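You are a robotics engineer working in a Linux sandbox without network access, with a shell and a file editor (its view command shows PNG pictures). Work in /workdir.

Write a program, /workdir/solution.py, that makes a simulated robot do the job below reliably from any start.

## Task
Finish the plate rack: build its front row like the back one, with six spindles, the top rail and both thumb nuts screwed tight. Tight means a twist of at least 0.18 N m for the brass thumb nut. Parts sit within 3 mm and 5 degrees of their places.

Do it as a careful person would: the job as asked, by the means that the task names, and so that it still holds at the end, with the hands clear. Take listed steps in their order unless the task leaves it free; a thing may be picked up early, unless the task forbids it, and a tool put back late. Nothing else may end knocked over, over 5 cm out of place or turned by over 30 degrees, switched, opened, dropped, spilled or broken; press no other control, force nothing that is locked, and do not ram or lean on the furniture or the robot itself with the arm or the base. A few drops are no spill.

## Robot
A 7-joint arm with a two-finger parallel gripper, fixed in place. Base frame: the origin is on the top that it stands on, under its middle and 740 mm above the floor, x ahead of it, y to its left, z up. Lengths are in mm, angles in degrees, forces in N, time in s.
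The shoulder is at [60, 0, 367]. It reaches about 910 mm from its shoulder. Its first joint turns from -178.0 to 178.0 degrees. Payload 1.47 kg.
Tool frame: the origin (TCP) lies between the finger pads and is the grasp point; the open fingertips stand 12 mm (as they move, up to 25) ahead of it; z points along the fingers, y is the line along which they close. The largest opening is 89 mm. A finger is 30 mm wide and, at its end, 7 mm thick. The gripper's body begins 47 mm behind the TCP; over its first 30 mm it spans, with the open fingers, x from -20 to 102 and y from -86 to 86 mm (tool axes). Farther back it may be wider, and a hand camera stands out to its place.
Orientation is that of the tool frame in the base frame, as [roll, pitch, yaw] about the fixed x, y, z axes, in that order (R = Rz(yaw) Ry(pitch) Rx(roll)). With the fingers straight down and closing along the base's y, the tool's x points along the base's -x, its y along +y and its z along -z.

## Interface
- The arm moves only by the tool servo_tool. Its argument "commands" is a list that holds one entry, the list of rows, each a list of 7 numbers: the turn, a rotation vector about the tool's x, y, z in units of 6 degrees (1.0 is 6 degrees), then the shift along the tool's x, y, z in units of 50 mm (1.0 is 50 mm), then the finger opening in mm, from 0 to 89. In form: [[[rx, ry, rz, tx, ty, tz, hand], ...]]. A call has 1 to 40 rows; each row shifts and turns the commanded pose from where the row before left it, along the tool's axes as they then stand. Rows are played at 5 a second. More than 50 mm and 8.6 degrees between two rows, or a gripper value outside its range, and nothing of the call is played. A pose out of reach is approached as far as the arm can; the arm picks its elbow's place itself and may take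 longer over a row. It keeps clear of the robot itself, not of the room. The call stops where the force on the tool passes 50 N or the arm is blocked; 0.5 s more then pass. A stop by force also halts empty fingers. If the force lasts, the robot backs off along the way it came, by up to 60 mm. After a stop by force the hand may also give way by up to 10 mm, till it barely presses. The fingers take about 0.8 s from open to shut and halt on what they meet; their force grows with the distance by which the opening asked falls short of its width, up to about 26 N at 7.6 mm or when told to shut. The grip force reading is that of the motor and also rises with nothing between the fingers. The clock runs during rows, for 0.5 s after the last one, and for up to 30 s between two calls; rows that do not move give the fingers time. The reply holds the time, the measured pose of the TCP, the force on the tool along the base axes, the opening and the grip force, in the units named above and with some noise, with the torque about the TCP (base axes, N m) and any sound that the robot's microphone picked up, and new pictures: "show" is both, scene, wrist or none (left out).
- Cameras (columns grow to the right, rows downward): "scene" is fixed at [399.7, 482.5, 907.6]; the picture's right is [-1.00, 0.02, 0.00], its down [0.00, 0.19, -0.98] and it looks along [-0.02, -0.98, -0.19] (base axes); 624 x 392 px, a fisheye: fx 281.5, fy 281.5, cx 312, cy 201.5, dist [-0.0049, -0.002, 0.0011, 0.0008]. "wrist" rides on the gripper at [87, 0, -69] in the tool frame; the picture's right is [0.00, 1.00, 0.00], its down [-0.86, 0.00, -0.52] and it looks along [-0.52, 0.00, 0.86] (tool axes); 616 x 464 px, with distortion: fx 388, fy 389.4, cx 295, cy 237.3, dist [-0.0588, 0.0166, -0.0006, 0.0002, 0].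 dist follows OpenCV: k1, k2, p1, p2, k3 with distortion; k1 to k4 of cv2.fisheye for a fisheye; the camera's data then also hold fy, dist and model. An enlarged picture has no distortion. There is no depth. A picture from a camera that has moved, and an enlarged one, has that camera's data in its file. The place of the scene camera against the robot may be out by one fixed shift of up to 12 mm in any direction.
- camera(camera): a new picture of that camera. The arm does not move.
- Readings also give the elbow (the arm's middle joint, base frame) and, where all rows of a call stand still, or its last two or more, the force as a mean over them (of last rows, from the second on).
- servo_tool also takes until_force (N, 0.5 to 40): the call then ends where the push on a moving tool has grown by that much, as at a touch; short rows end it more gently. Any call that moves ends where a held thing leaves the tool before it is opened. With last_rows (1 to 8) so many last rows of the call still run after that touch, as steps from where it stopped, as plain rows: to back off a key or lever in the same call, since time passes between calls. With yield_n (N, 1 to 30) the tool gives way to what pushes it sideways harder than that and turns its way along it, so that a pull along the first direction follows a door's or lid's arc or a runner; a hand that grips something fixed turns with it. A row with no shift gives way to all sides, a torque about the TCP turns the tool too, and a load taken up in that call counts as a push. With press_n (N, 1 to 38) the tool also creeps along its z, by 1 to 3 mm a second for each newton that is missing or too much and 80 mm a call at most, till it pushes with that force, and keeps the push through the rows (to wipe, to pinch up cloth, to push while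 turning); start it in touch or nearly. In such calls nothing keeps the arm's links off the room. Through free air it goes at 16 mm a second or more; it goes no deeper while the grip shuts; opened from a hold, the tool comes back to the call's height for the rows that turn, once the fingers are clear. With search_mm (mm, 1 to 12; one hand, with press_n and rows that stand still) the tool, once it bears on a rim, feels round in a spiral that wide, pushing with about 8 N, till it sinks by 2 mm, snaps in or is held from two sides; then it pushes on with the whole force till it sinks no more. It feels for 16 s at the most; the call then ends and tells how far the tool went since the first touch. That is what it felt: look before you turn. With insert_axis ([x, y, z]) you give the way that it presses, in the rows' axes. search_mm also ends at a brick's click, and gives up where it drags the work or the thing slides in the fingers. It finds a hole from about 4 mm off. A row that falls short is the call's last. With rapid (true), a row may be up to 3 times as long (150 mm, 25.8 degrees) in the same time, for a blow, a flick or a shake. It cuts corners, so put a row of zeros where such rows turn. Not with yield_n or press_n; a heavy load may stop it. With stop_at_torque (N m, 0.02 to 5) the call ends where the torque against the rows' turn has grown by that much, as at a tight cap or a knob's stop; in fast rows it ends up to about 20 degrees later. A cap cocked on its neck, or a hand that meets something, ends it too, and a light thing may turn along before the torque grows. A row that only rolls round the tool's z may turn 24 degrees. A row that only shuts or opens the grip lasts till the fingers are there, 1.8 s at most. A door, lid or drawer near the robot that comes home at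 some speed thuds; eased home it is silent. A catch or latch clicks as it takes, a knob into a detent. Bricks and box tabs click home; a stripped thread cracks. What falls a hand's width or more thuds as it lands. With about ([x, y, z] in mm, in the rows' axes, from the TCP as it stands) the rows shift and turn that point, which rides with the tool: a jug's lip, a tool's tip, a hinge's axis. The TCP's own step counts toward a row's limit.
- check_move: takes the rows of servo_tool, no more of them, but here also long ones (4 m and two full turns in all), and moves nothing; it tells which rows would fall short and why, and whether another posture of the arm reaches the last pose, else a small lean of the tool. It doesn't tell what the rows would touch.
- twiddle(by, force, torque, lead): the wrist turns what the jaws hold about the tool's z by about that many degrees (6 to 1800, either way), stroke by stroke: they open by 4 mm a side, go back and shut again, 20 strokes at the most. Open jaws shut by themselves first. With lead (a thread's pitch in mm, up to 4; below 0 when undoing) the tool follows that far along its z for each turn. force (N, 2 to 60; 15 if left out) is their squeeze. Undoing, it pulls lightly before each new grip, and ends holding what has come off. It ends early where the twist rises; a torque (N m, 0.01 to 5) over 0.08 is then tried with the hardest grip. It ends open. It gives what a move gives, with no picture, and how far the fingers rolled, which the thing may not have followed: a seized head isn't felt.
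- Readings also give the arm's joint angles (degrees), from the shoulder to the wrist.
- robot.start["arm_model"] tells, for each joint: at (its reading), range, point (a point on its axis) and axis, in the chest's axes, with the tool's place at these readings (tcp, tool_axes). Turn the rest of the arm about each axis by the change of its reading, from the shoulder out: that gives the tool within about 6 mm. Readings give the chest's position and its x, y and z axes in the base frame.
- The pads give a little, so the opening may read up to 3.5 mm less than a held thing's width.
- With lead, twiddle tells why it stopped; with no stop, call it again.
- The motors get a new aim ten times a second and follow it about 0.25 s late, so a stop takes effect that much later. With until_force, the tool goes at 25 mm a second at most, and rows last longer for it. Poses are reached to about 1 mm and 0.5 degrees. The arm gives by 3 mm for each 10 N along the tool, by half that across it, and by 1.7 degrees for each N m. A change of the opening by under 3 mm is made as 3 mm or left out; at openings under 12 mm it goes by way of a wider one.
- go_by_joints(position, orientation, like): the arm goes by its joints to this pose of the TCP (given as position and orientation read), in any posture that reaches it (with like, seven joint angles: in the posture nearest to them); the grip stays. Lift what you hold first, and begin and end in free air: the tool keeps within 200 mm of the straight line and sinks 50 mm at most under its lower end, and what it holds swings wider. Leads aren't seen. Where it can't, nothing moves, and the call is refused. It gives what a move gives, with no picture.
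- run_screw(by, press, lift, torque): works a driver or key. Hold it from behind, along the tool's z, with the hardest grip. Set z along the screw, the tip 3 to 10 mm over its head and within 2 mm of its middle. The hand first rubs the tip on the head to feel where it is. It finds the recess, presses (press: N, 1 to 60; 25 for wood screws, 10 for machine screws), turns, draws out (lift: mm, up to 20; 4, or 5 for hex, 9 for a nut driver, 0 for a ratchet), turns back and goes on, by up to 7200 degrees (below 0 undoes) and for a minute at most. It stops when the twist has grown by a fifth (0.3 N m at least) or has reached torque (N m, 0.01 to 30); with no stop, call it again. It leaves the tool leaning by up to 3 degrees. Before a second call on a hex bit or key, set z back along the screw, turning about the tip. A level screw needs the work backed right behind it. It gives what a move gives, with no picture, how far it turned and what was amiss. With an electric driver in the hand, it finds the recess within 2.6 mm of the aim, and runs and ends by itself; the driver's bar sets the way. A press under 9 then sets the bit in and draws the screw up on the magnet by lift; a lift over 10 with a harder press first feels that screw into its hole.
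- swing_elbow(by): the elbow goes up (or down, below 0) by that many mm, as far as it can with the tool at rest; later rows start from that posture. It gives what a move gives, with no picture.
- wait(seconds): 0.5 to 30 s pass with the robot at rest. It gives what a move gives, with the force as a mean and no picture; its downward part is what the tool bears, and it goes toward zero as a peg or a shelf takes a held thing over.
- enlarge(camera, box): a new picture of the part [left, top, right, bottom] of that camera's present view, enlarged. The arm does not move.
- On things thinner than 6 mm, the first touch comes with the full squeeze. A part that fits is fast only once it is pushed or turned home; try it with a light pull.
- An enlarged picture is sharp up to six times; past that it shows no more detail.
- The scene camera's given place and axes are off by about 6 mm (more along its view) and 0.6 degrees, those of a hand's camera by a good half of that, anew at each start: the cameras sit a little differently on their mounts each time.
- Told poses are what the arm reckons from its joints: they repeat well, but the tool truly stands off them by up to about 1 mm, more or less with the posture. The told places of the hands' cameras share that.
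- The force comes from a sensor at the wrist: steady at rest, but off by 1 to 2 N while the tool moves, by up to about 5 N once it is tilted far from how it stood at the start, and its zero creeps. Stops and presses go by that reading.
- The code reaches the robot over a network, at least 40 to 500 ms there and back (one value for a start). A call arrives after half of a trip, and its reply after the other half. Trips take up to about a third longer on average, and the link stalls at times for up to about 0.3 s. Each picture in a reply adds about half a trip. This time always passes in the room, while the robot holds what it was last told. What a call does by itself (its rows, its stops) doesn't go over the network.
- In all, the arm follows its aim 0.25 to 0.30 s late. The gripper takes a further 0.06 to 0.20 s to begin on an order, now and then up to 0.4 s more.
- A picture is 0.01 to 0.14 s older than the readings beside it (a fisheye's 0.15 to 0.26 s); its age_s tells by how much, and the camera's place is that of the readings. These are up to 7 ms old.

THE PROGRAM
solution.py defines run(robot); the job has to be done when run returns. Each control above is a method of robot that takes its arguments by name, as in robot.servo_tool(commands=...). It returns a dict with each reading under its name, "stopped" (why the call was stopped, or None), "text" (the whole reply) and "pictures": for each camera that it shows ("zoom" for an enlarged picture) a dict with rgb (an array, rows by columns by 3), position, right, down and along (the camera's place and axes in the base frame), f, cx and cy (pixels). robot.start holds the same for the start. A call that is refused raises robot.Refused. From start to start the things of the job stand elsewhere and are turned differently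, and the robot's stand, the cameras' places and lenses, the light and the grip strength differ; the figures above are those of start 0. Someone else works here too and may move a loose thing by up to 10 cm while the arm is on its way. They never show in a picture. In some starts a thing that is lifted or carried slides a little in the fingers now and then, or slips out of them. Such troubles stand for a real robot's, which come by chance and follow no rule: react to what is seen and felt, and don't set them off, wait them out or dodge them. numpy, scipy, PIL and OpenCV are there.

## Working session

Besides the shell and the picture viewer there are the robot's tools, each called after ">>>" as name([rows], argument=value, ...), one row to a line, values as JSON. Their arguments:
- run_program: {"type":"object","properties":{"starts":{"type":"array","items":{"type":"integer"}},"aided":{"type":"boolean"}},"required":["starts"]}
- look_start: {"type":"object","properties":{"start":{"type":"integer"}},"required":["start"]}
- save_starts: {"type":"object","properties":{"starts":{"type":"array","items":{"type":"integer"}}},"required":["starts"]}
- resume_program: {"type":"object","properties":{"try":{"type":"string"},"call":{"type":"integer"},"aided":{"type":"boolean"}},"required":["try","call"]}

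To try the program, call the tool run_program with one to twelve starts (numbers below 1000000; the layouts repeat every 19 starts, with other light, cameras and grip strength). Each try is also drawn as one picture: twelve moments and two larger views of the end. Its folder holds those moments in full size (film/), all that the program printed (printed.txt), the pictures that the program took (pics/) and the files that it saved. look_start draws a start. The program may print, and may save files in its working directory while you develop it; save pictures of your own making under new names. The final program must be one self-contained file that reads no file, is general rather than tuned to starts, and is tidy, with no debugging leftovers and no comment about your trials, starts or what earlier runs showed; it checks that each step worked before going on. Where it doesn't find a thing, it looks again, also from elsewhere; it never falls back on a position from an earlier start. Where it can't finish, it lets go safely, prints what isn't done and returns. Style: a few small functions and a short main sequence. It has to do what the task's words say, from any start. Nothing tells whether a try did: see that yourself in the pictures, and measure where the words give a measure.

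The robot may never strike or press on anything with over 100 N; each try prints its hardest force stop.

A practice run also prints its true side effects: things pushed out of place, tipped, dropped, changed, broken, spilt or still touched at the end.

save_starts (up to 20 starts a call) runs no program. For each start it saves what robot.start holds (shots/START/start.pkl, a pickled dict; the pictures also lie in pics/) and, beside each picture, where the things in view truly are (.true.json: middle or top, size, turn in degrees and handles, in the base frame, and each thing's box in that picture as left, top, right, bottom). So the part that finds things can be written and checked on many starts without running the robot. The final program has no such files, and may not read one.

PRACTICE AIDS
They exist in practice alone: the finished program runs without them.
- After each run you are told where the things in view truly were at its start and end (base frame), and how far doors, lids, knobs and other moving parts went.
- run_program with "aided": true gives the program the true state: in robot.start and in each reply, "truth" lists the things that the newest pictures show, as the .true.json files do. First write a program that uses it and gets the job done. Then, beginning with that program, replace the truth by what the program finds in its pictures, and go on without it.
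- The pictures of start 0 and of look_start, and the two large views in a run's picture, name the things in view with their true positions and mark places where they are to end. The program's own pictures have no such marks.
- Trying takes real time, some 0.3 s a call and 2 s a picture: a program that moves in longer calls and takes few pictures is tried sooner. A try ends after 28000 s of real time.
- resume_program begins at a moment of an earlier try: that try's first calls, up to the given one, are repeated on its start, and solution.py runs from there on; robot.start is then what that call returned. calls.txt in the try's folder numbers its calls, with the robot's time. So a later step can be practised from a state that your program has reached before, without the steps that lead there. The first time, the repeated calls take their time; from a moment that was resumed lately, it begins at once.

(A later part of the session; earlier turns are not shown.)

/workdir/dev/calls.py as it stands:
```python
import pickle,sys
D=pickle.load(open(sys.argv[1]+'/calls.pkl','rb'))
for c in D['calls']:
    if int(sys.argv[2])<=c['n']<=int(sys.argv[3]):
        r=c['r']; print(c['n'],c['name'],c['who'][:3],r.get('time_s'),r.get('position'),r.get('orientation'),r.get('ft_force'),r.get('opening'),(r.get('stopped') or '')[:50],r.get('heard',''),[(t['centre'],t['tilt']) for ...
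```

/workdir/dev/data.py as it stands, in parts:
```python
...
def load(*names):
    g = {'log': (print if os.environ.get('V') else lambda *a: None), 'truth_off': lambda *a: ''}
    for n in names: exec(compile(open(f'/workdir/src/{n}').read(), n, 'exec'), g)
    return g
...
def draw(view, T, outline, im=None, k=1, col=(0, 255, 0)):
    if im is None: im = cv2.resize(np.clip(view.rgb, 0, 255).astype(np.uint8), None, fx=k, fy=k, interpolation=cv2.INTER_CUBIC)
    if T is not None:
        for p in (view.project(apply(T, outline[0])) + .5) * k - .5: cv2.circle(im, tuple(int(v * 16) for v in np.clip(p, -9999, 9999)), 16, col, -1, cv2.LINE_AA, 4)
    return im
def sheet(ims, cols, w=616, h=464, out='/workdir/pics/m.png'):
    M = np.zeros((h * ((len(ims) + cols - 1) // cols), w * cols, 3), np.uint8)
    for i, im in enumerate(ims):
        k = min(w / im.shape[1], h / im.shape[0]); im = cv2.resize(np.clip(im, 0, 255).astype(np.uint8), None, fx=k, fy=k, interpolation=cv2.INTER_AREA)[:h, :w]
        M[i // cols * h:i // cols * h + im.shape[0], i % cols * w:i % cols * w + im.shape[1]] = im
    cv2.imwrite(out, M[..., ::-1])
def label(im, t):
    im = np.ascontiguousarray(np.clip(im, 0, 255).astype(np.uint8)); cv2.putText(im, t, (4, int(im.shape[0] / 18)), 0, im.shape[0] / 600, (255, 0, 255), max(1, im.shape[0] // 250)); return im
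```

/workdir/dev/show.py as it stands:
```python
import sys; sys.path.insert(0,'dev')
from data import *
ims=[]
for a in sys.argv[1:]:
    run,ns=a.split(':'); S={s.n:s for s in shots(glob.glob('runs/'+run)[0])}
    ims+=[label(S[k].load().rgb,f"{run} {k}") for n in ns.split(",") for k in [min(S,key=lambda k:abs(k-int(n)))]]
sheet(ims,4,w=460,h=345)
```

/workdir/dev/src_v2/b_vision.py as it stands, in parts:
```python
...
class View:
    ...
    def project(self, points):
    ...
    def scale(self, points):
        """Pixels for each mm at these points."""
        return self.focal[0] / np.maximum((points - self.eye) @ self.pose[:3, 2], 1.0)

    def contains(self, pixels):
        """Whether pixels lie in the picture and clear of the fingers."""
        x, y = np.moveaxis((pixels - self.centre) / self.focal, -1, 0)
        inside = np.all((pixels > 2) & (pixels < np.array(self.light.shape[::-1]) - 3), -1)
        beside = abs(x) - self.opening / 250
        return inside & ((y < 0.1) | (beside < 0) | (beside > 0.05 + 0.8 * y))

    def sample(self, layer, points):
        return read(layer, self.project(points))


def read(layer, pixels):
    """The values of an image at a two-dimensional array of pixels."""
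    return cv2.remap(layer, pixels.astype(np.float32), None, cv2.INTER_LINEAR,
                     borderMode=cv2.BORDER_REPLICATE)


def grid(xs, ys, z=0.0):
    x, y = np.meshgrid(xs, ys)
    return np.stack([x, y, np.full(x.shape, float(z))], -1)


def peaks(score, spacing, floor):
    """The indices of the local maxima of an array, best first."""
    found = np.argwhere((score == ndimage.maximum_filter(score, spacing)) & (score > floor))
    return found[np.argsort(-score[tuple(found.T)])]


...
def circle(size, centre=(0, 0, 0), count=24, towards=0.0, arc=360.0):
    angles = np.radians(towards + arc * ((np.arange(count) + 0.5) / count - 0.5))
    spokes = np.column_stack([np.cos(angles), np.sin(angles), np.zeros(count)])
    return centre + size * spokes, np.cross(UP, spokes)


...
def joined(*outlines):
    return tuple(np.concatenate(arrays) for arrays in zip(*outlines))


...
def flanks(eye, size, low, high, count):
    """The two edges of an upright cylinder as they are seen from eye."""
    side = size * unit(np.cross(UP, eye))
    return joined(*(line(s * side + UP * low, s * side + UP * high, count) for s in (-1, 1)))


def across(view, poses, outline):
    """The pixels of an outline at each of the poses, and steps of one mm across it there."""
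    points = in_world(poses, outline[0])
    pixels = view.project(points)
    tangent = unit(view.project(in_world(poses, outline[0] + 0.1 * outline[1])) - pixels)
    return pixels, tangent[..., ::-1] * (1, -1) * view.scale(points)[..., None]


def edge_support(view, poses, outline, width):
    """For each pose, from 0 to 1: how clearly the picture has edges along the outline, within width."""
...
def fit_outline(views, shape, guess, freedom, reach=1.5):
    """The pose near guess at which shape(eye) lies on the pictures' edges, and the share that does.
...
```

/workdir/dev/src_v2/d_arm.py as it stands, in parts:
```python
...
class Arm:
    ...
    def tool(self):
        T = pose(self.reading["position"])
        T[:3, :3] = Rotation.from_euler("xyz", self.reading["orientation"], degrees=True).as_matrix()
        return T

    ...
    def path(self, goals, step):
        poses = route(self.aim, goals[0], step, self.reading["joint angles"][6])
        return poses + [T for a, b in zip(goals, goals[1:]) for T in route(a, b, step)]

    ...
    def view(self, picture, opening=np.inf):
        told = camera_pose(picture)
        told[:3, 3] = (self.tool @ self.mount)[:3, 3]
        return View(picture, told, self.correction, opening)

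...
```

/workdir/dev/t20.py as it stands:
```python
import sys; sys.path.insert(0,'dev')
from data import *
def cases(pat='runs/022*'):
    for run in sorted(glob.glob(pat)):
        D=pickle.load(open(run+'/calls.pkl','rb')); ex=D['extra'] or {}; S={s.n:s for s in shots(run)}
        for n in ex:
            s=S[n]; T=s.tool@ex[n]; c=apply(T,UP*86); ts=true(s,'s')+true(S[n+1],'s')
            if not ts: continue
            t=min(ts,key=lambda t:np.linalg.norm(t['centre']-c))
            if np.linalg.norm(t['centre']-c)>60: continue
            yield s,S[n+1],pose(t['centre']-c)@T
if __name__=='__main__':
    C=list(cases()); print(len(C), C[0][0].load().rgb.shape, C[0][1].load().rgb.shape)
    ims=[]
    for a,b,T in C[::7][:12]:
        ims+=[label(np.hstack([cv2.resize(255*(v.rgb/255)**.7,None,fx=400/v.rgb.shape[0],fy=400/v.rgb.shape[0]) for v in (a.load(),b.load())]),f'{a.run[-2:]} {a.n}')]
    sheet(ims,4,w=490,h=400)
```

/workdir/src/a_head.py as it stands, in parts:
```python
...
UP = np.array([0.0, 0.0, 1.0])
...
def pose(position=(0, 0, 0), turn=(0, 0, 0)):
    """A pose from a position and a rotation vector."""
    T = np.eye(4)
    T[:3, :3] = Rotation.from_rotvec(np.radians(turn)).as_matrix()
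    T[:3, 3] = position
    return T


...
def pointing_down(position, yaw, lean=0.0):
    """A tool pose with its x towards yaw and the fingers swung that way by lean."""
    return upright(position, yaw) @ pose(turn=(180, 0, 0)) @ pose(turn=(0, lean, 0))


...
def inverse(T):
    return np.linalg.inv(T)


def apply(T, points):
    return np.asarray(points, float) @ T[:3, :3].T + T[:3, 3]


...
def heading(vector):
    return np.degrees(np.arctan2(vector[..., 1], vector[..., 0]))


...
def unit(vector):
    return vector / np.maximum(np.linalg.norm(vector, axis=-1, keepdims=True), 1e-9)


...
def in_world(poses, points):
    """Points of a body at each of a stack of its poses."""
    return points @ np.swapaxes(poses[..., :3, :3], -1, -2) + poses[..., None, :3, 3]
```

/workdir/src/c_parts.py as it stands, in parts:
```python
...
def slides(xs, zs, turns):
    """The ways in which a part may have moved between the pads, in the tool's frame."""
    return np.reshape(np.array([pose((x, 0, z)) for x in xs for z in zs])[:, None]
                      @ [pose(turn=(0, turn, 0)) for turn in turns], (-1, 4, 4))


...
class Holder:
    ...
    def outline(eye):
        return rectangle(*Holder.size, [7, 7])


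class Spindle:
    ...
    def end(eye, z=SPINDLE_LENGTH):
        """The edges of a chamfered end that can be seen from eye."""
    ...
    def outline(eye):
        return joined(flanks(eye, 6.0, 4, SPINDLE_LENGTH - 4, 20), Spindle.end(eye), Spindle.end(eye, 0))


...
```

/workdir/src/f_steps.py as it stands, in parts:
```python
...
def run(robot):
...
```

View /workdir/pics/m.png

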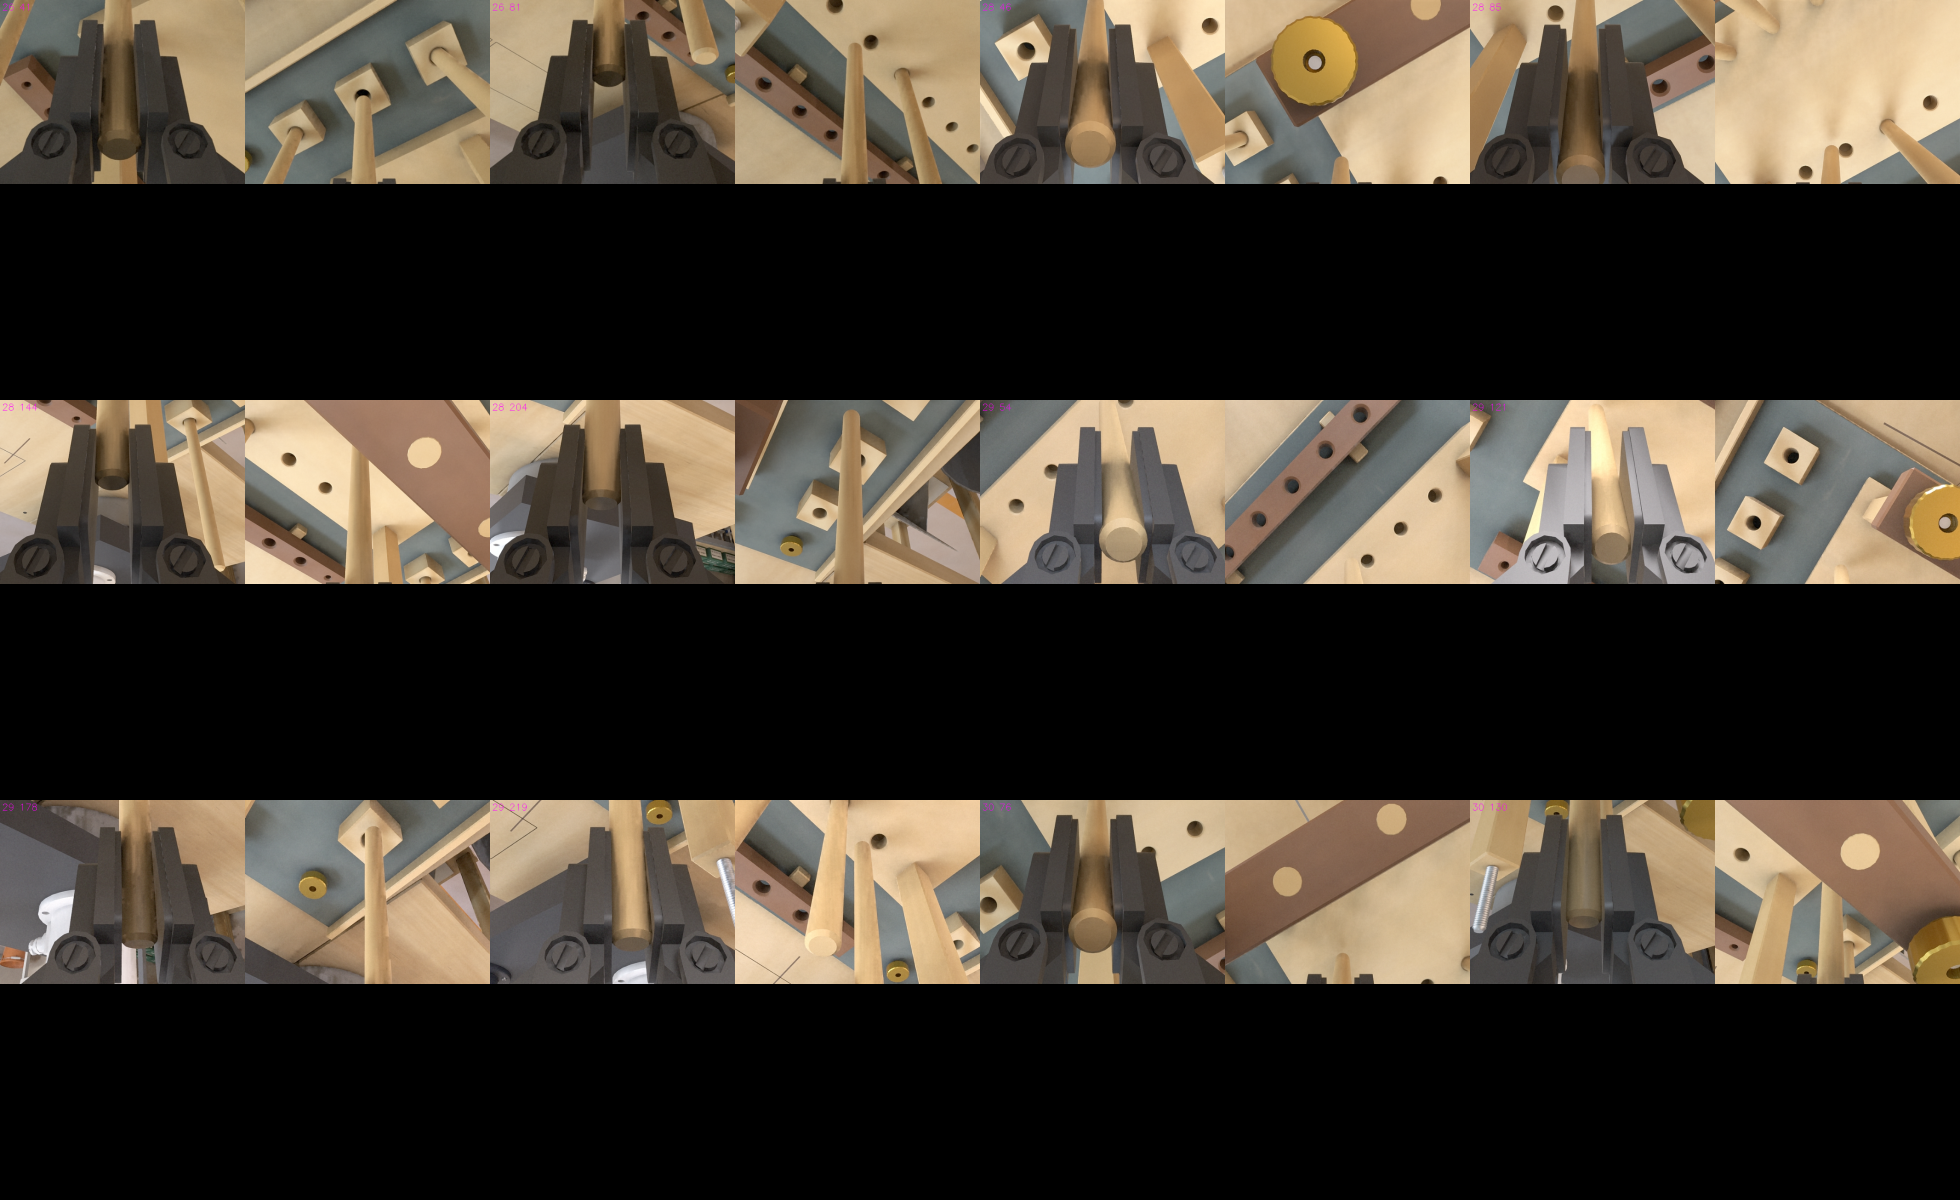

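```bash
cd /workdir && cat > dev/t21.py <<'E'
import sys; sys.path.insert(0,'dev')
from t20 import *
C=[(a,b,T,a.load(),b.load()) for a,b,T in cases()]
held0=inverse(Spindle.grips[0]); TOP=pose(UP*172)
def top_search(view,tool,w):
    best=[]
    for tilt in range(-24,25,8):
        base=held0@TOP@pose(turn=(0,tilt,0))@inverse(TOP)
        P=tool@slides(np.arange(-9,10,1.5),np.arange(-4,44,0.4),[0])@base
        sup=edge_support(view,P,Spindle.end(apply(inverse(tool@base),view.eye)),w)
        best.append((sup.max(),P[np.argmax(sup)]))
    return max(best,key=lambda b:b[0])
if __name__=='__main__':
  for w in (0.2,0.3,0.45):
    out=[];ims=[]
    for a,b,T,va,vb in C:
        t0=time.time(); sup,P=top_search(va,a.tool,w)
        row=(va.project(apply(P,UP*172))-va.project(apply(T,UP*172)))/va.scale(apply(T,UP*172))
        out.append((sup,*row,time.time()-t0))
        if abs(row[1])>2.5: ims.append(label(draw(va,P,Spindle.end(apply(inverse(P),va.eye)))[:,150:450],f'{a.run[-2:]} {a.n}'))
    out=np.array(out); print(w,'bad',(abs(out[:,2])>2.5).sum(),'sup',np.percentile(out[:,0],[0,10,50,90]),'row err',np.percentile(out[:,2],[5,25,50,75,95]),out[:,3].mean())
    if w==0.3 and ims: sheet(ims[:12],6,w=300,h=462)
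E
rm -f pics/m.png; python dev/t21.py
```

```text
0.2 bad 10 sup [0.31 0.37 0.46 0.56] row err [-0.45  0.1   0.55  1.21  7.81] 0.20012302561239761
0.3 bad 12 sup [0.35 0.39 0.49 0.63] row err [-0.53  0.09  0.58  1.17  7.63] 0.20021810585802252
0.45 bad 10 sup [0.37 0.41 0.52 0.66] row err [-0.4   0.21  0.65  1.25  7.3 ] 0.19913216883485968
```

View /workdir/pics/m.png

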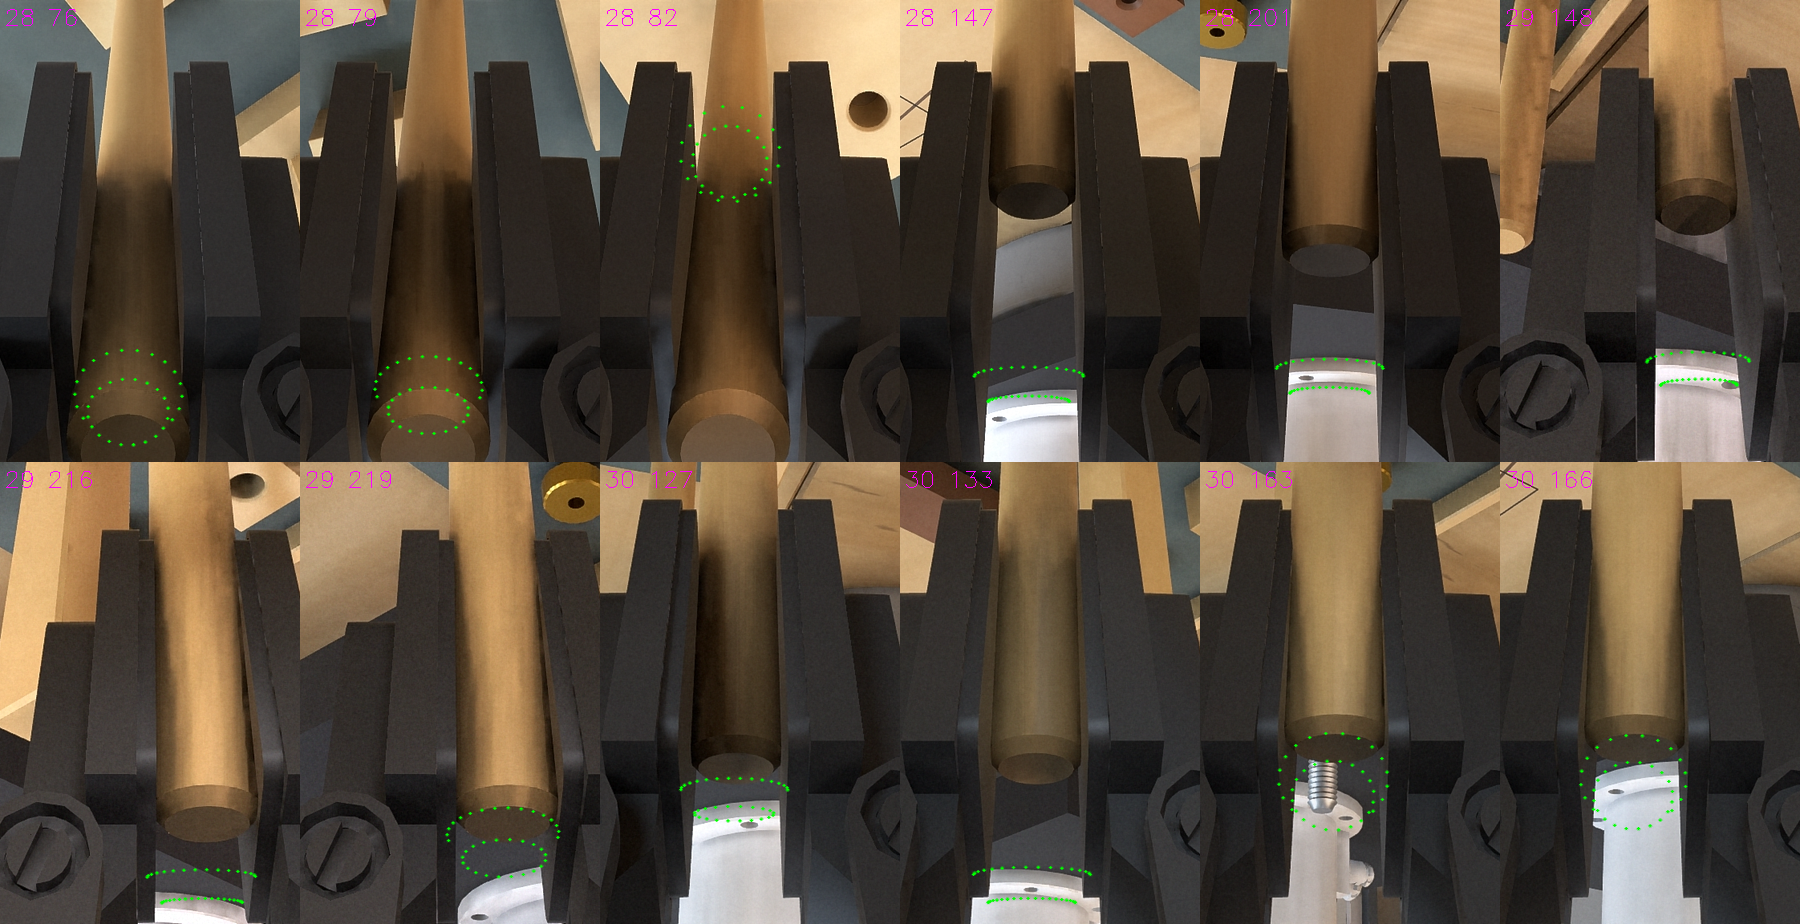

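```bash
cd /workdir && cat > dev/t21.py <<'E'
import sys; sys.path.insert(0,'dev')
from t20 import *
C=[(a,b,T,a.load(),b.load()) for a,b,T in cases()]
held0=inverse(Spindle.grips[0]); TOP=pose(UP*172)
def edge_support(view, poses, outline, width):
    smooth = cv2.GaussianBlur(view.tint, (0, 0), 0.7)
    pixels, steps = across(view, poses, outline)
    over, wide, along = (np.linalg.norm(read(smooth, pixels + step) - read(smooth, pixels - step), axis=-1)
                       for step in (width * steps, 3*width*steps, width * steps[..., ::-1] * (1, -1)))
    return np.mean(np.maximum(1.5*over - np.maximum(wide/2,along), 0) / (1.5*over + SOFT) * view.contains(pixels), -1)
SOFT=0.08
def first_end(view,poses,z,w,lag):
    eye=apply(inverse(poses[len(poses)//2]),view.eye)
    support=edge_support(view,poses,Spindle.end(eye,z),w)
    rim=circle(6.0,(0,0,abs(z-2.5)),12,heading(eye),80)
    broken=np.maximum.accumulate(edge_support(view,poses,rim,w))
    return support*(1-np.concatenate([np.zeros(lag),broken[:-lag]]))**2,support,broken
def top_search(view,tool,w):
    best=[]
    for tilt in range(-24,25,8):
        base=held0@TOP@pose(turn=(0,tilt,0))@inverse(TOP)
        P=tool@slides([-2],np.arange(44,-6,-0.3),[0])@base
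        sc,sup,br=first_end(view,P,172,w,6); k=np.argmax(sc)
        best.append((sc[k],P[k],sup[k],br[max(k-6,0)]))
    return max(best,key=lambda b:b[0])
if __name__=='__main__':
  for w in (0.2,0.3,0.45):
    out=[];ims=[]
    for a,b,T,va,vb in C:
        t0=time.time(); sc,P,sup,br=top_search(va,a.tool,w)
        row=(va.project(apply(P,UP*172))-va.project(apply(T,UP*172)))/va.scale(apply(T,UP*172))
        out.append((sup,*row,time.time()-t0,br))
        if abs(row[1])>2.5: ims.append(label(draw(va,P,Spindle.end(apply(inverse(P),va.eye)))[:,150:450],f'{a.run[-2:]} {a.n}'))
    out=np.array(out); print(w,'bad',(abs(out[:,2])>2.5).sum(),'sup',np.percentile(out[:,0],[0,10,50,90]),'br',np.percentile(out[:,4],[0,10,50,90,100]),'row err',np.percentile(out[:,2],[5,25,50,75,95]),out[:,3].mean())
    if w==0.3 and ims: sheet(ims[:12],6,w=300,h=462)
E
rm -f pics/m.png; python dev/t21.py
```

```text
0.2 bad 16 sup [0.18 0.21 0.25 0.31] br [0.04 0.06 0.11 0.17 0.27] row err [-12.23  -0.79   0.32   1.13   1.93] 0.042549848556518555
0.3 bad 17 sup [0.17 0.22 0.31 0.38] br [0.04 0.05 0.1  0.19 0.27] row err [-15.92  -0.35   0.37   1.13   1.94] 0.042580935088070954
0.45 bad 22 sup [0.17 0.23 0.35 0.43] br [0.02 0.04 0.08 0.18 0.23] row err [-18.6   -1.32   0.38   0.95   1.71] 0.04132190617648038
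```

View /workdir/pics/m.png

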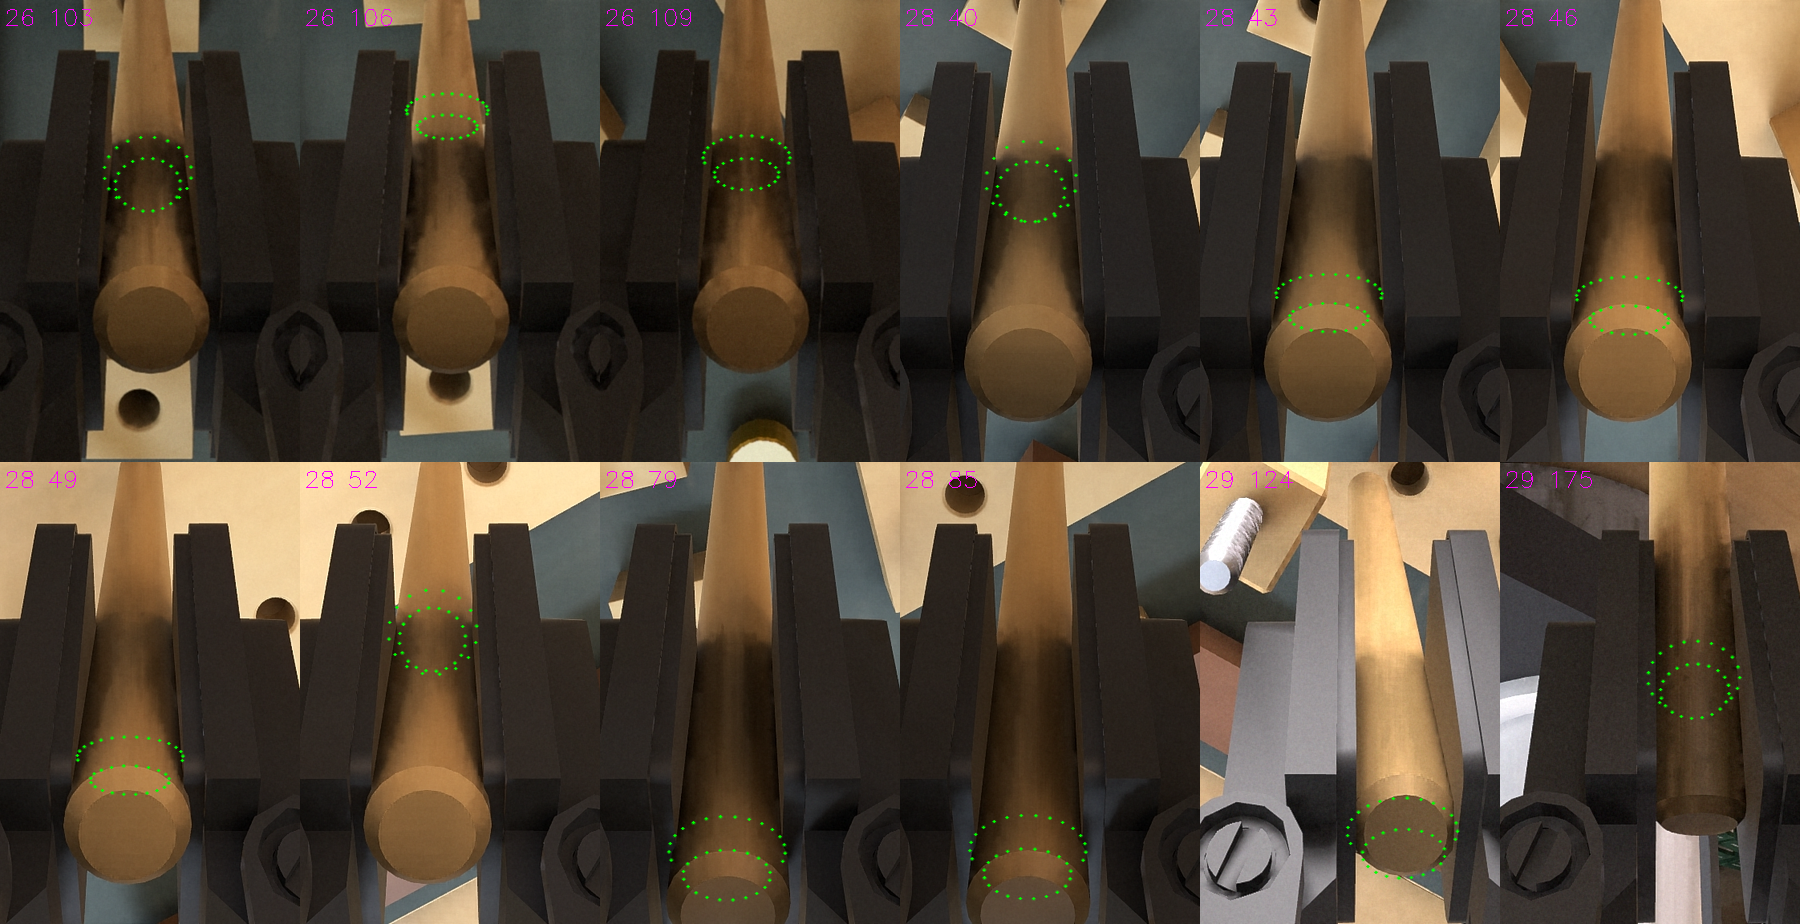

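```bash
cd /workdir && cat > dev/t22.py <<'E'
import sys; sys.path.insert(0,'dev')
from t20 import *
def sharpness(view,tool,zs,w=1.5):
    pts=apply(tool,grid(np.linspace(-2.2,2.2,15),zs)[...,[2,0,1]]+(6,0,0))
    px=view.project(pts); n=int(abs(px[-1,7,1]-px[0,7,1]))
    px=np.linspace(px[0],px[-1],n)
    p=read(view.tint,px).mean(1)
    d=lambda s:ndimage.gaussian_filter1d(p,s,0,order=1,mode='nearest')
    return px[:,7,1],np.linalg.norm(d(w)-d(3*w),axis=1)*w*3.75
for end in (0,1):
  out=[]
  for a,b,T in cases():
    v=(a,b)[end].load(); rows,s=sharpness(v,a.tool,[30,-22] if end==0 else [35,330])
    eye=apply(inverse(T),v.eye); sh=v.project(apply(T,circle(6,(0,0,169.5 if end==0 else 2.5),1,heading(eye))[0]))[0,1]
    k=np.argmin(abs(rows-sh)); sc=v.scale(apply(T,UP*(172 if end==0 else 0))); m=int(2*sc)+4
    if k<m+2 or k>len(s)-3: continue
    out.append((s[:k-m].max(),s[k-m:k+m].max(),s[k-m:k+4*m].max(),int(a.run[-2:]),a.n))
  out=np.array(out); np.set_printoptions(precision=3)
  print(len(out),'before',np.percentile(out[:,0],[10,50,80,90,95,100]),'at',np.percentile(out[:,1],[0,5,10,20,50]),'near',np.percentile(out[:,2],[0,5,10,20,50]))
  print(out[out[:,0]>0.7*out[:,1]])
E
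python dev/t22.py
```

```text
88 before [0.019 0.034 0.065 0.092 0.137 0.273] at [0.018 0.042 0.054 0.081 0.214] near [0.178 0.213 0.22  0.301 0.491]
[[  0.139   0.089   0.301  26.    103.   ]
 [  0.085   0.054   0.213  26.    106.   ]
 [  0.076   0.07    0.346  26.    109.   ]
 [  0.093   0.083   0.345  26.    112.   ]
 [  0.101   0.077   0.216  28.     40.   ]
 [  0.042   0.026   0.395  28.     73.   ]
 [  0.041   0.054   0.344  28.     76.   ]
 [  0.046   0.04    0.244  28.    105.   ]
 [  0.159   0.191   0.215  28.    111.   ]
 [  0.231   0.025   0.278  29.     42.   ]
 [  0.273   0.034   0.236  29.     45.   ]
 [  0.113   0.055   0.364  29.     75.   ]
 [  0.216   0.051   0.469  29.    115.   ]
 [  0.057   0.079   0.58   29.    118.   ]
 [  0.074   0.066   0.582  29.    124.   ]
 [  0.027   0.018   0.482  30.     70.   ]
 [  0.134   0.069   0.402  30.     73.   ]]
60 before [0.028 0.046 0.109 0.186 0.216 0.265] at [0.035 0.04  0.103 0.212 0.438] near [0.035 0.04  0.112 0.237 0.474]
[[  0.064   0.076   0.076  29.     54.   ]
 [  0.111   0.035   0.035  29.    151.   ]
 [  0.231   0.062   0.062  29.    213.   ]]
```

```bash
cd /workdir && cat > dev/t21.py <<'E'
import sys; sys.path.insert(0,'dev')
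from t20 import *
C=[(a,b,T,a.load(),b.load()) for a,b,T in cases()]
held0=inverse(pointing_down((0,0,172),0)@pose((-3,0,19))); TOP=pose(UP*172)
def swung(T,angles): return np.array([T@TOP@pose(turn=(0,a,0))@inverse(TOP) for a in angles])
SL=slides(np.arange(-10,11,2),np.arange(-4,44,0.4),[0])
def warm(view,poses,z):
    side=in_world(poses,UP*np.array(z)[:,None]); side=side+6*unit(view.eye-side)
    return np.clip(view.sample(view.tint@np.float32([1,0,-1]),side).min(1)/0.3,0,1)
def find_top(view,tool,held,w=0.4):
    found=[]
    for base in swung(held,range(-24,25,12)):
        P=tool@SL@base
        sup=edge_support(view,P,Spindle.end(apply(inverse(tool@base),view.eye)),w)*warm(view,P,np.arange(150,169,3))
        T,sh=fit_outline([view],lambda e:joined(Spindle.end(e),flanks(e,6,150,168,4)),P[np.argmax(sup)],(3,1,2,.01,1,.01),0.8)
        found.append((sh*sup.max(),T,sh))
    return max(found,key=lambda f:f[0])
def find_tip(views,T):
    P=swung(T,np.arange(-40,40,0.15)); eye=apply(inverse(T),views[1].eye)
    arc=edge_support(views[1],P,Spindle.end(eye,0),0.6); fl=edge_support(views[1],P,flanks(eye,6,3,30,6),0.8); be=edge_support(views[1],P,flanks(eye,6,-30,-6,6),0.8)
    sc=arc*np.maximum(fl-0.5*be,0)
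    fits=[(*fit_outline(views,Spindle.outline,P[k],(2,1,2,.4,1,.01),1.2),sc[k]) for k, in peaks(sc,15,0)[:4]]
    return max(fits,key=lambda f:f[1]+f[2])
if __name__=='__main__':
    out=[];ims=[]
    for a,b,T,va,vb in C:
        t0=time.time(); sup,P,sh=find_top(va,a.tool,held0)
        row=(va.project(apply(P,UP*172))-va.project(apply(T,UP*172)))/va.scale(apply(T,UP*172))
        F,sh2,sc=find_tip([va,vb],P)
        e=(apply(inverse(a.tool),apply(F,[(0,0,0),(0,0,172)]))-apply(inverse(a.tool),apply(T,[(0,0,0),(0,0,172)]))).ravel()
        out.append((sup,*row,time.time()-t0,sh,sh2,*e))
        vis=vb.contains(vb.project(T[:3,3])) or va.contains(va.project(T[:3,3]))
        if abs(row[1])>2.5 or abs(e).max()>4:
            print(a.run[-2:],a.n,round(sup,2),round(sh,2),row,round(sh2,2),round(sc,2),e,vis)
            if vis: ims.append(label(np.vstack([draw(v,F,Spindle.outline(apply(inverse(F),v.eye)))[:,180:420] for v in (vb,va)]),f'{a.run[-2:]} {a.n}'))
    out=np.array(out); print('bad',(abs(out[:,2])>2.5).sum(),np.percentile(out,[5,25,50,75,95],axis=0))
    if ims: sheet(ims[:16],8,w=200,h=770)
E
rm -f pics/m.png; python dev/t21.py
```

```text
26 41 0.26 0.49 [-0.25  1.32] 0.73 0.19 [ 4.69 -0.93  2.22 -5.05 -0.22  1.8 ] True
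26 72 0.29 0.68 [-0.23  1.3 ] 0.69 0.28 [ 4.21  0.37  2.06 -6.01 -0.19  3.88] True
26 75 0.37 0.71 [-0.49  0.67] 0.66 0.55 [-0.87 -0.01  3.9  -6.1  -0.49  4.75] True
26 78 0.32 0.69 [-0.61  0.78] 0.59 0.18 [-1.08  0.22  4.07 -6.64 -0.52  4.98] True
28 73 0.19 0.49 [ 0.32 -0.08] 0.77 0.32 [-0.85  0.4   3.71 -4.86  0.2   2.47] True
28 79 0.2 0.49 [0.09 0.69] 0.75 0.55 [-1.65  0.26  4.54 -6.48 -0.05  3.06] True
28 138 0.23 0.44 [ 0.88 -0.71] 0.66 0.48 [ 5.67  0.12  3.57 -7.31  0.67  6.91] True
28 141 0.32 0.63 [-0.16 -0.07] 0.49 0.18 [-35.41   0.8    6.95  -3.43  -0.11   3.12] True
28 144 0.29 0.59 [ 0.24 -0.22] 0.56 0.13 [-23.46   0.73   6.67  -3.41   0.33   3.56] True
28 147 0.27 0.55 [0.67 0.59] 0.77 0.57 [ 0.09  0.68  2.14 -4.3   0.64  3.15] True
28 169 0.28 0.59 [-0.25 -0.85] 0.67 0.42 [ 7.85  0.19  0.23 -3.14 -0.12  3.31] True
28 172 0.28 0.6 [ 0.1  -0.05] 0.38 0.08 [-51.2    0.11   7.54  -2.37  -0.01   2.81] True
28 175 0.3 0.58 [0.31 0.1 ] 0.39 0.12 [-47.72   0.66   7.35  -1.9    0.11   2.5 ] True
28 204 0.2 0.41 [ 0.53 -0.62] 0.57 0.61 [ 0.42  0.78  3.81 -8.48 -0.04  6.6 ] True
28 207 0.25 0.53 [-0.31 -0.28] 0.5 0.11 [-20.01  -1.34   7.85  -6.3   -0.55   4.56] True
29 148 0.26 0.62 [0.36 0.46] 0.69 0.39 [ 6.23  0.05  0.24 -2.44  0.79  1.65] True
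29 151 0.29 0.66 [-0.01  0.86] 0.5 0.05 [-14.96   0.11   2.35  -1.97   0.25   1.07] True
29 157 0.19 0.49 [ 0.18 -0.33] 0.71 0.4 [ 0.58 -0.24 -3.2   4.42 -0.6  -3.68] True
29 175 0.23 0.65 [-0.19  0.24] 0.7 0.24 [ 6.13  0.38 -1.04 -5.02  0.33  2.96] True
29 181 0.17 0.52 [0.04 4.36] 0.46 0.09 [-37.98   0.36   3.47  -0.24   0.73  -4.09] True
29 184 0.14 0.48 [2.84 1.48] 0.36 0.06 [-37.33   0.69  -4.64  17.15   1.24 -12.83] True
29 213 0.26 0.7 [ 0.26 -0.14] 0.48 0.06 [14.11  0.45 -1.48 -4.49  0.28  3.16] True
30 41 0.28 0.51 [0.66 1.61] 0.78 0.32 [-0.34  0.92  1.67 -4.25  0.62  0.97] True
30 44 0.26 0.51 [0.77 1.84] 0.57 0.18 [-0.58  0.98  1.6  -4.54  0.77  0.89] True
30 47 0.29 0.51 [0.46 1.9 ] 0.68 0.4 [-1.04  0.64  1.36 -4.45  0.49  0.75] True
30 100 0.29 0.54 [0.73 1.6 ] 0.74 0.35 [-0.2   0.56  1.92 -6.3   0.79  2.06] True
30 127 0.27 0.56 [-0.3   1.22] 0.72 0.31 [ 5.68  0.29 -1.49 -4.25 -0.17  1.23] True
30 130 0.24 0.53 [-0.54  0.4 ] 0.49 0.03 [-4.11 -0.51  0.86 -0.75 -0.3   0.08] True
30 133 0.22 0.53 [0.26 0.6 ] 0.37 0.1 [-39.02   0.15   6.5   -2.67   0.4    1.73] True
30 160 0.21 0.52 [0.78 4.96] 0.59 0.05 [ 2.74  0.36 -4.47 -2.47  0.8  -2.65] True
30 163 0.25 0.62 [-0.05  1.14] 0.52 0.18 [-23.61   0.6    6.69  -3.11  -0.04   1.3 ] True
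30 166 0.21 0.52 [0.04 3.64] 0.64 0.39 [ 0.52 -0.28 -1.22 -9.01  0.1   2.23] True
bad 3 [[  0.2   -0.54  -0.52   0.18   0.49   0.47 -36.66  -0.65  -1.79  -6.42  -0.54  -2.22]
 [  0.25  -0.25   0.22   0.19   0.53   0.59  -0.57  -0.04  -0.66  -3.74  -0.18  -0.77]
 [  0.29   0.13   0.7    0.21   0.59   0.71   0.24   0.33   0.24  -1.68   0.15   0.34]
 [  0.35   0.37   1.25   0.21   0.63   0.76   0.9    0.55   1.96  -0.22   0.49   1.79]
 [  0.44   0.85   1.91   0.22   0.69   0.83   5.68   0.81   6.68   1.13   0.82   4.32]]
```

View /workdir/pics/m.png

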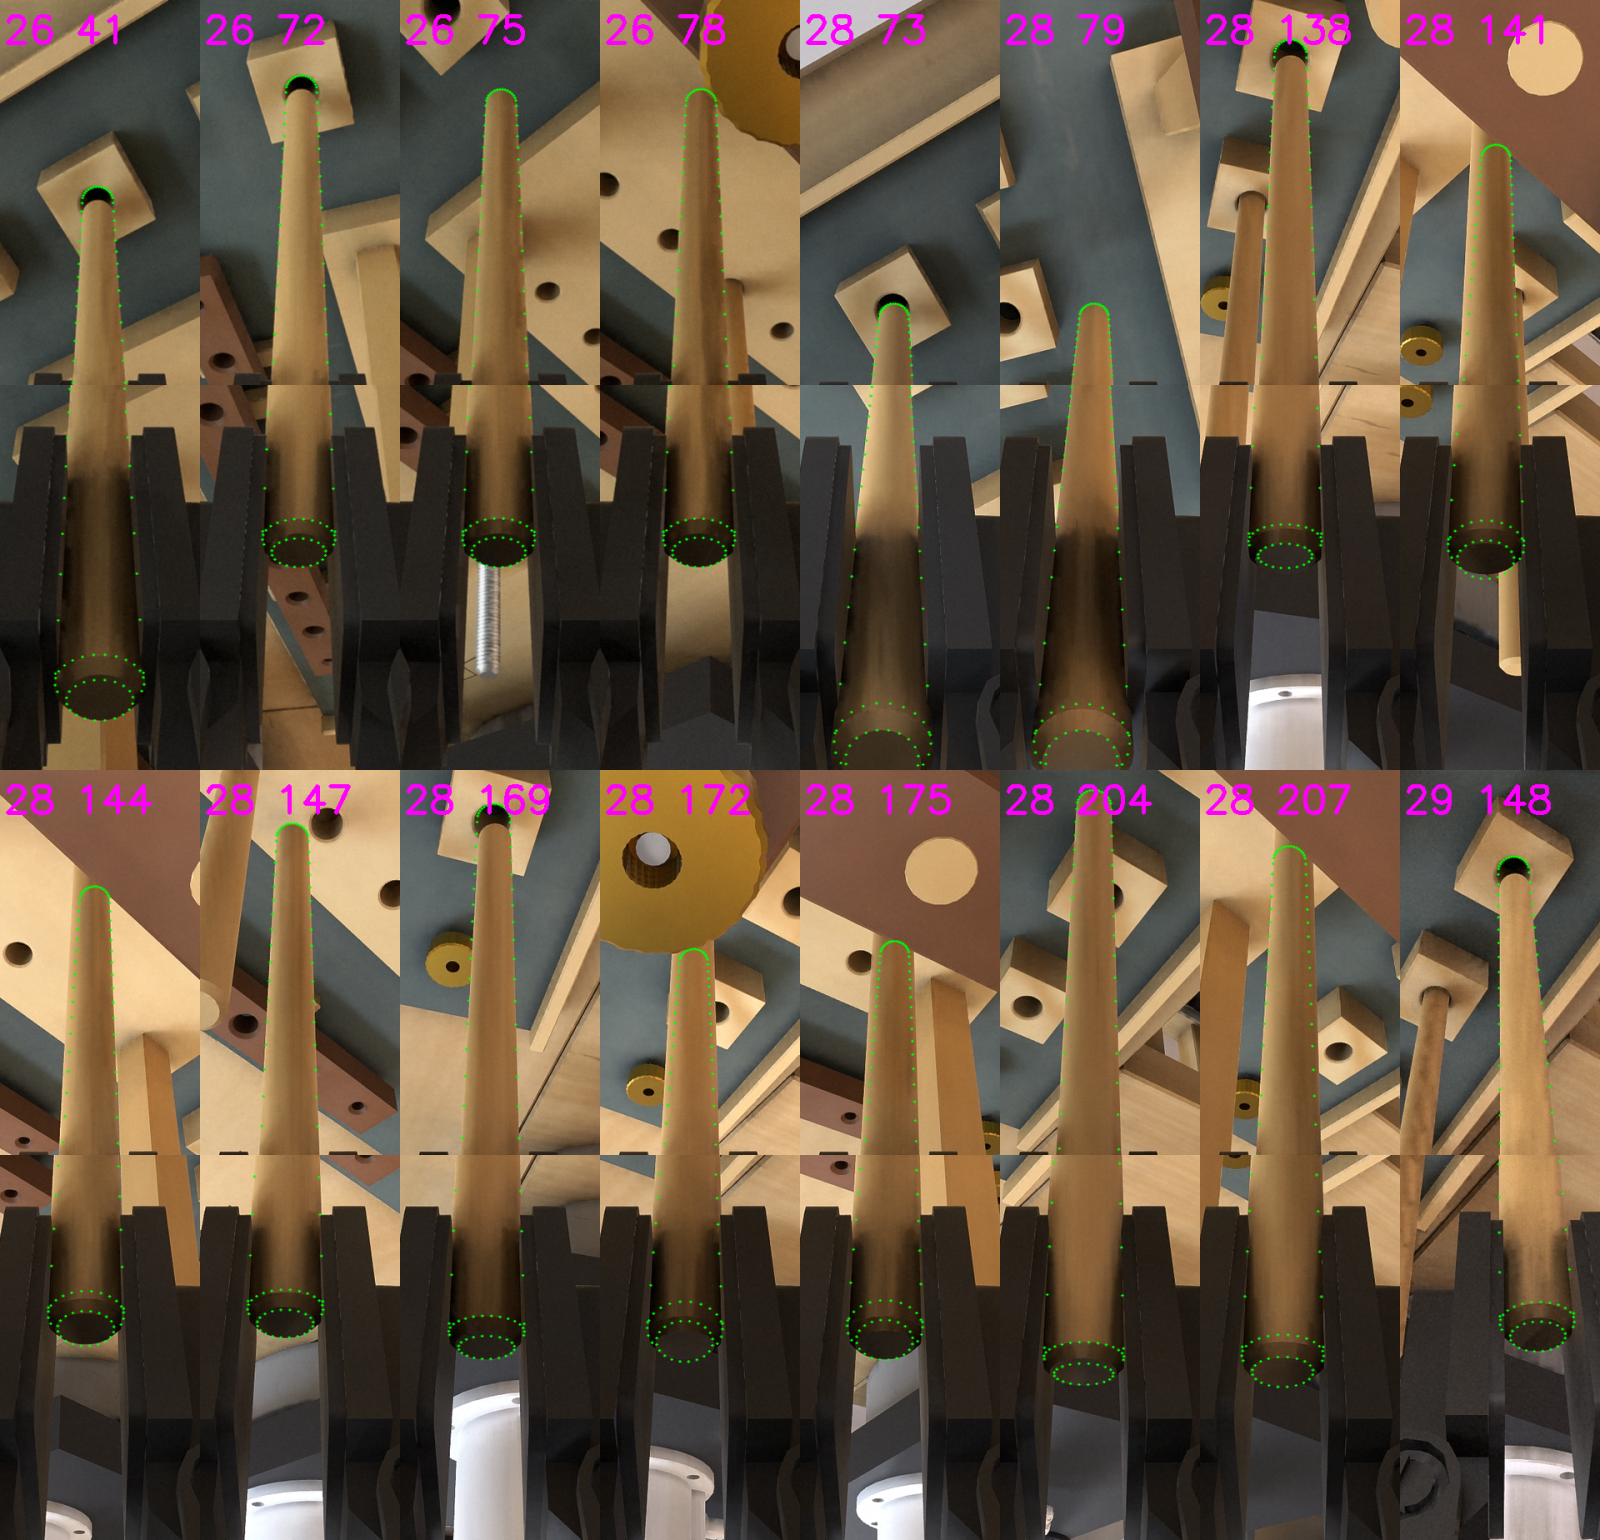

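```bash
cd /workdir && python dev/calls.py runs/022_start26 117 128 | cut -c1-260; python dev/calls.py runs/022_start30 242 256 | cut -c1-260; python - <<'E'
import pickle
D=pickle.load(open('/workdir/runs/022_start26/calls.pkl','rb'))
print([c['r']['text'][:900] for c in D['calls'] if c['n']==121][0])
E
```

```text
117 servo_tool ['play', 'move', 'place'] 143.9 [290.5, 469.3, 194.0] [-179.8, -23.4, -27.1] [0.2, 0.1, -0.2] 12.0   []
118 servo_tool ['play', 'move', 'place'] 145.1 [291.7, 469.3, 193.3] [180.0, -23.9, -27.0] [0.1, 0.4, -0.1] 12.0   []
119 servo_tool ['play', 'move', 'place'] 146.3 [291.7, 469.3, 193.4] [180.0, -23.9, -27.0] [0.2, 0.2, -0.1] 12.0   []
120 servo_tool ['play', 'move', 'place'] 147.5 [290.8, 468.8, 193.2] [-179.8, -23.4, -27.1] [0.1, 0.1, -0.3] 12.0   []
121 servo_tool ['play', 'feel_down', 'lower_into'] 151.0 [290.9, 468.9, 178.6] [-179.8, -23.4, -27.1] [0.2, 0.0, 0.0] 12.0 stopped in row 15: the force on the tool changed b  []
122 servo_tool ['play', 'move', 'seat'] 152.8 [297.6, 481.5, 202.6] [-180.0, -23.9, -27.0] [0.0, -0.2, -0.3] 12.0   [([301.0, 480.0, 136.0], 1)]
123 camera ['look', 'measure_held', 'seat'] None None None None None   [([301.0, 480.0, 136.0], 1)]
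124 enlarge ['zoom', 'measure_held', 'seat'] None None None None None   [([301.0, 480.0, 136.0], 1)]
125 enlarge ['zoom', 'measure_held', 'seat'] None None None None None   [([301.0, 480.0, 136.0], 1)]
126 servo_tool ['play', 'move', 'place'] 154.6 [291.4, 468.8, 194.1] [-179.8, -23.4, -27.2] [0.2, 0.0, -0.2] 12.0   []
127 servo_tool ['play', 'feel_down', 'lower_into'] 158.1 [291.2, 469.0, 178.8] [-179.7, -23.4, -27.1] [-0.4, -0.9, 0.7] 12.0 stopped in row 15: the force on the tool changed b  []
128 servo_tool ['play', 'move', 'seat'] 159.9 [297.4, 480.9, 203.1] [179.9, -23.2, -27.0] [0.1, 0.2, -0.2] 12.0   []
242 enlarge ['zoom', 'measure_held', 'seat'] None None None None None   []
243 servo_tool ['play', 'move', 'place'] 339.8 [573.5, -312.0, 236.6] [179.7, -0.4, -31.7] [0.0, 0.1, -0.8] 25.3   [([574.0, -312.0, 216.0], 1)]
244 servo_tool ['play', 'move', 'place'] 341.1 [573.3, -311.8, 237.3] [-179.8, -0.2, -31.7] [-0.1, 0.2, -0.8] 25.3   [([574.0, -312.0, 217.0], 1)]
245 servo_tool ['play', 'move', 'place'] 342.3 [574.5, -312.4, 237.4] [179.9, -0.8, -31.6] [-0.2, 0.3, -0.8] 25.3   [([575.0, -312.0, 217.0], 1)]
246 servo_tool ['play', 'move', 'place'] 343.6 [574.1, -312.1, 237.0] [-179.8, -0.2, -31.6] [0.1, 0.0, -0.9] 25.3   [([574.0, -312.0, 216.0], 1)]
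247 servo_tool ['play', 'feel_down', 'lower_into'] 345.7 [573.4, -312.2, 233.3] [-179.8, -0.2, -31.6] [0.3, -0.1, -0.4] 25.3 stopped in row 7: the force on the tool changed by  [([574.0, -312.0, 213.0], 1)]
248 servo_tool ['play', 'move', 'seat'] 347.4 [574.4, -311.4, 254.4] [179.7, -0.3, -31.6] [0.0, 0.0, -0.9] 25.3   [([574.0, -311.0, 234.0], 1)]
249 camera ['look', 'measure_held', 'seat'] None None None None None   [([574.0, -311.0, 234.0], 1)]
250 enlarge ['zoom', 'measure_held', 'seat'] None None None None None   [([574.0, -311.0, 234.0], 1)]
251 servo_tool ['play', 'move', 'place'] 349.4 [573.9, -311.2, 237.3] [179.9, -0.9, -31.6] [-0.1, 0.0, -0.7] 25.3   [([574.0, -311.0, 217.0], 1)]
252 servo_tool ['play', 'move', 'place'] 350.6 [573.6, -312.3, 237.0] [179.9, -0.9, -31.6] [0.1, 0.2, -0.6] 25.3   [([574.0, -312.0, 217.0], 1)]
253 servo_tool ['play', 'move', 'place'] 352.1 [573.9, -311.3, 237.0] [179.9, -0.9, -31.6] [0.0, 0.1, -0.7] 25.3   [([574.0, -311.0, 217.0], 1)]
254 servo_tool ['play', 'move', 'place'] 353.4 [573.8, -312.1, 237.9] [179.9, -0.9, -31.6] [0.0, 0.1, -0.7] 25.3   [([574.0, -312.0, 217.0], 1)]
255 servo_tool ['play', 'feel_down', 'lower_into'] 355.8 [574.6, -312.7, 230.7] [-180.0, -1.3, -31.7] [3.0, -1.1, -1.7] 25.3 stopped in row 9: the force on the tool changed by  [([575.0, -313.0, 210.0], 2)]
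256 servo_tool ['play', 'move', 'seat'] 357.5 [572.7, -311.3, 255.3] [-179.9, -0.1, -31.2] [0.0, 0.1, -0.7] 25.3   [([573.0, -311.0, 235.0], 1)]
time_s: 151.0
position: [290.9, 468.9, 178.6]
orientation: [-179.8, -23.4, -27.1]
ft_force: [0.2, 0.0, 0.0]
ft_torque: [0.0, 0.04, 0.0]
opening: 12.0
finger_force: 24.9
joint angles: [75.2, 24.2, -3.6, 112.1, -28.4, 50.9, 118.3]
elbow: [106.1, 161.1, 612.9]
joints allow a turn about the tool's z of: [60.0, -310.0]
chest position: [-0.1, 0.1, 367.0]
chest axes: [[1.0, 0.0, 0.0], [0.0, 1.0, 0.0], [0.0, 0.0, 1.0]]
stopped in row 15: the force on the tool changed by as much as was asked; the commanded pose now lies on the row's line, as far along as the tool got
```

```bash
cd /workdir && rm -f pics/m.png && python dev/show.py '022*30:232,241,242,219' '022*29:270,271,306,251' '022*29:289,290,323,324'
```

```text
(no output)
```

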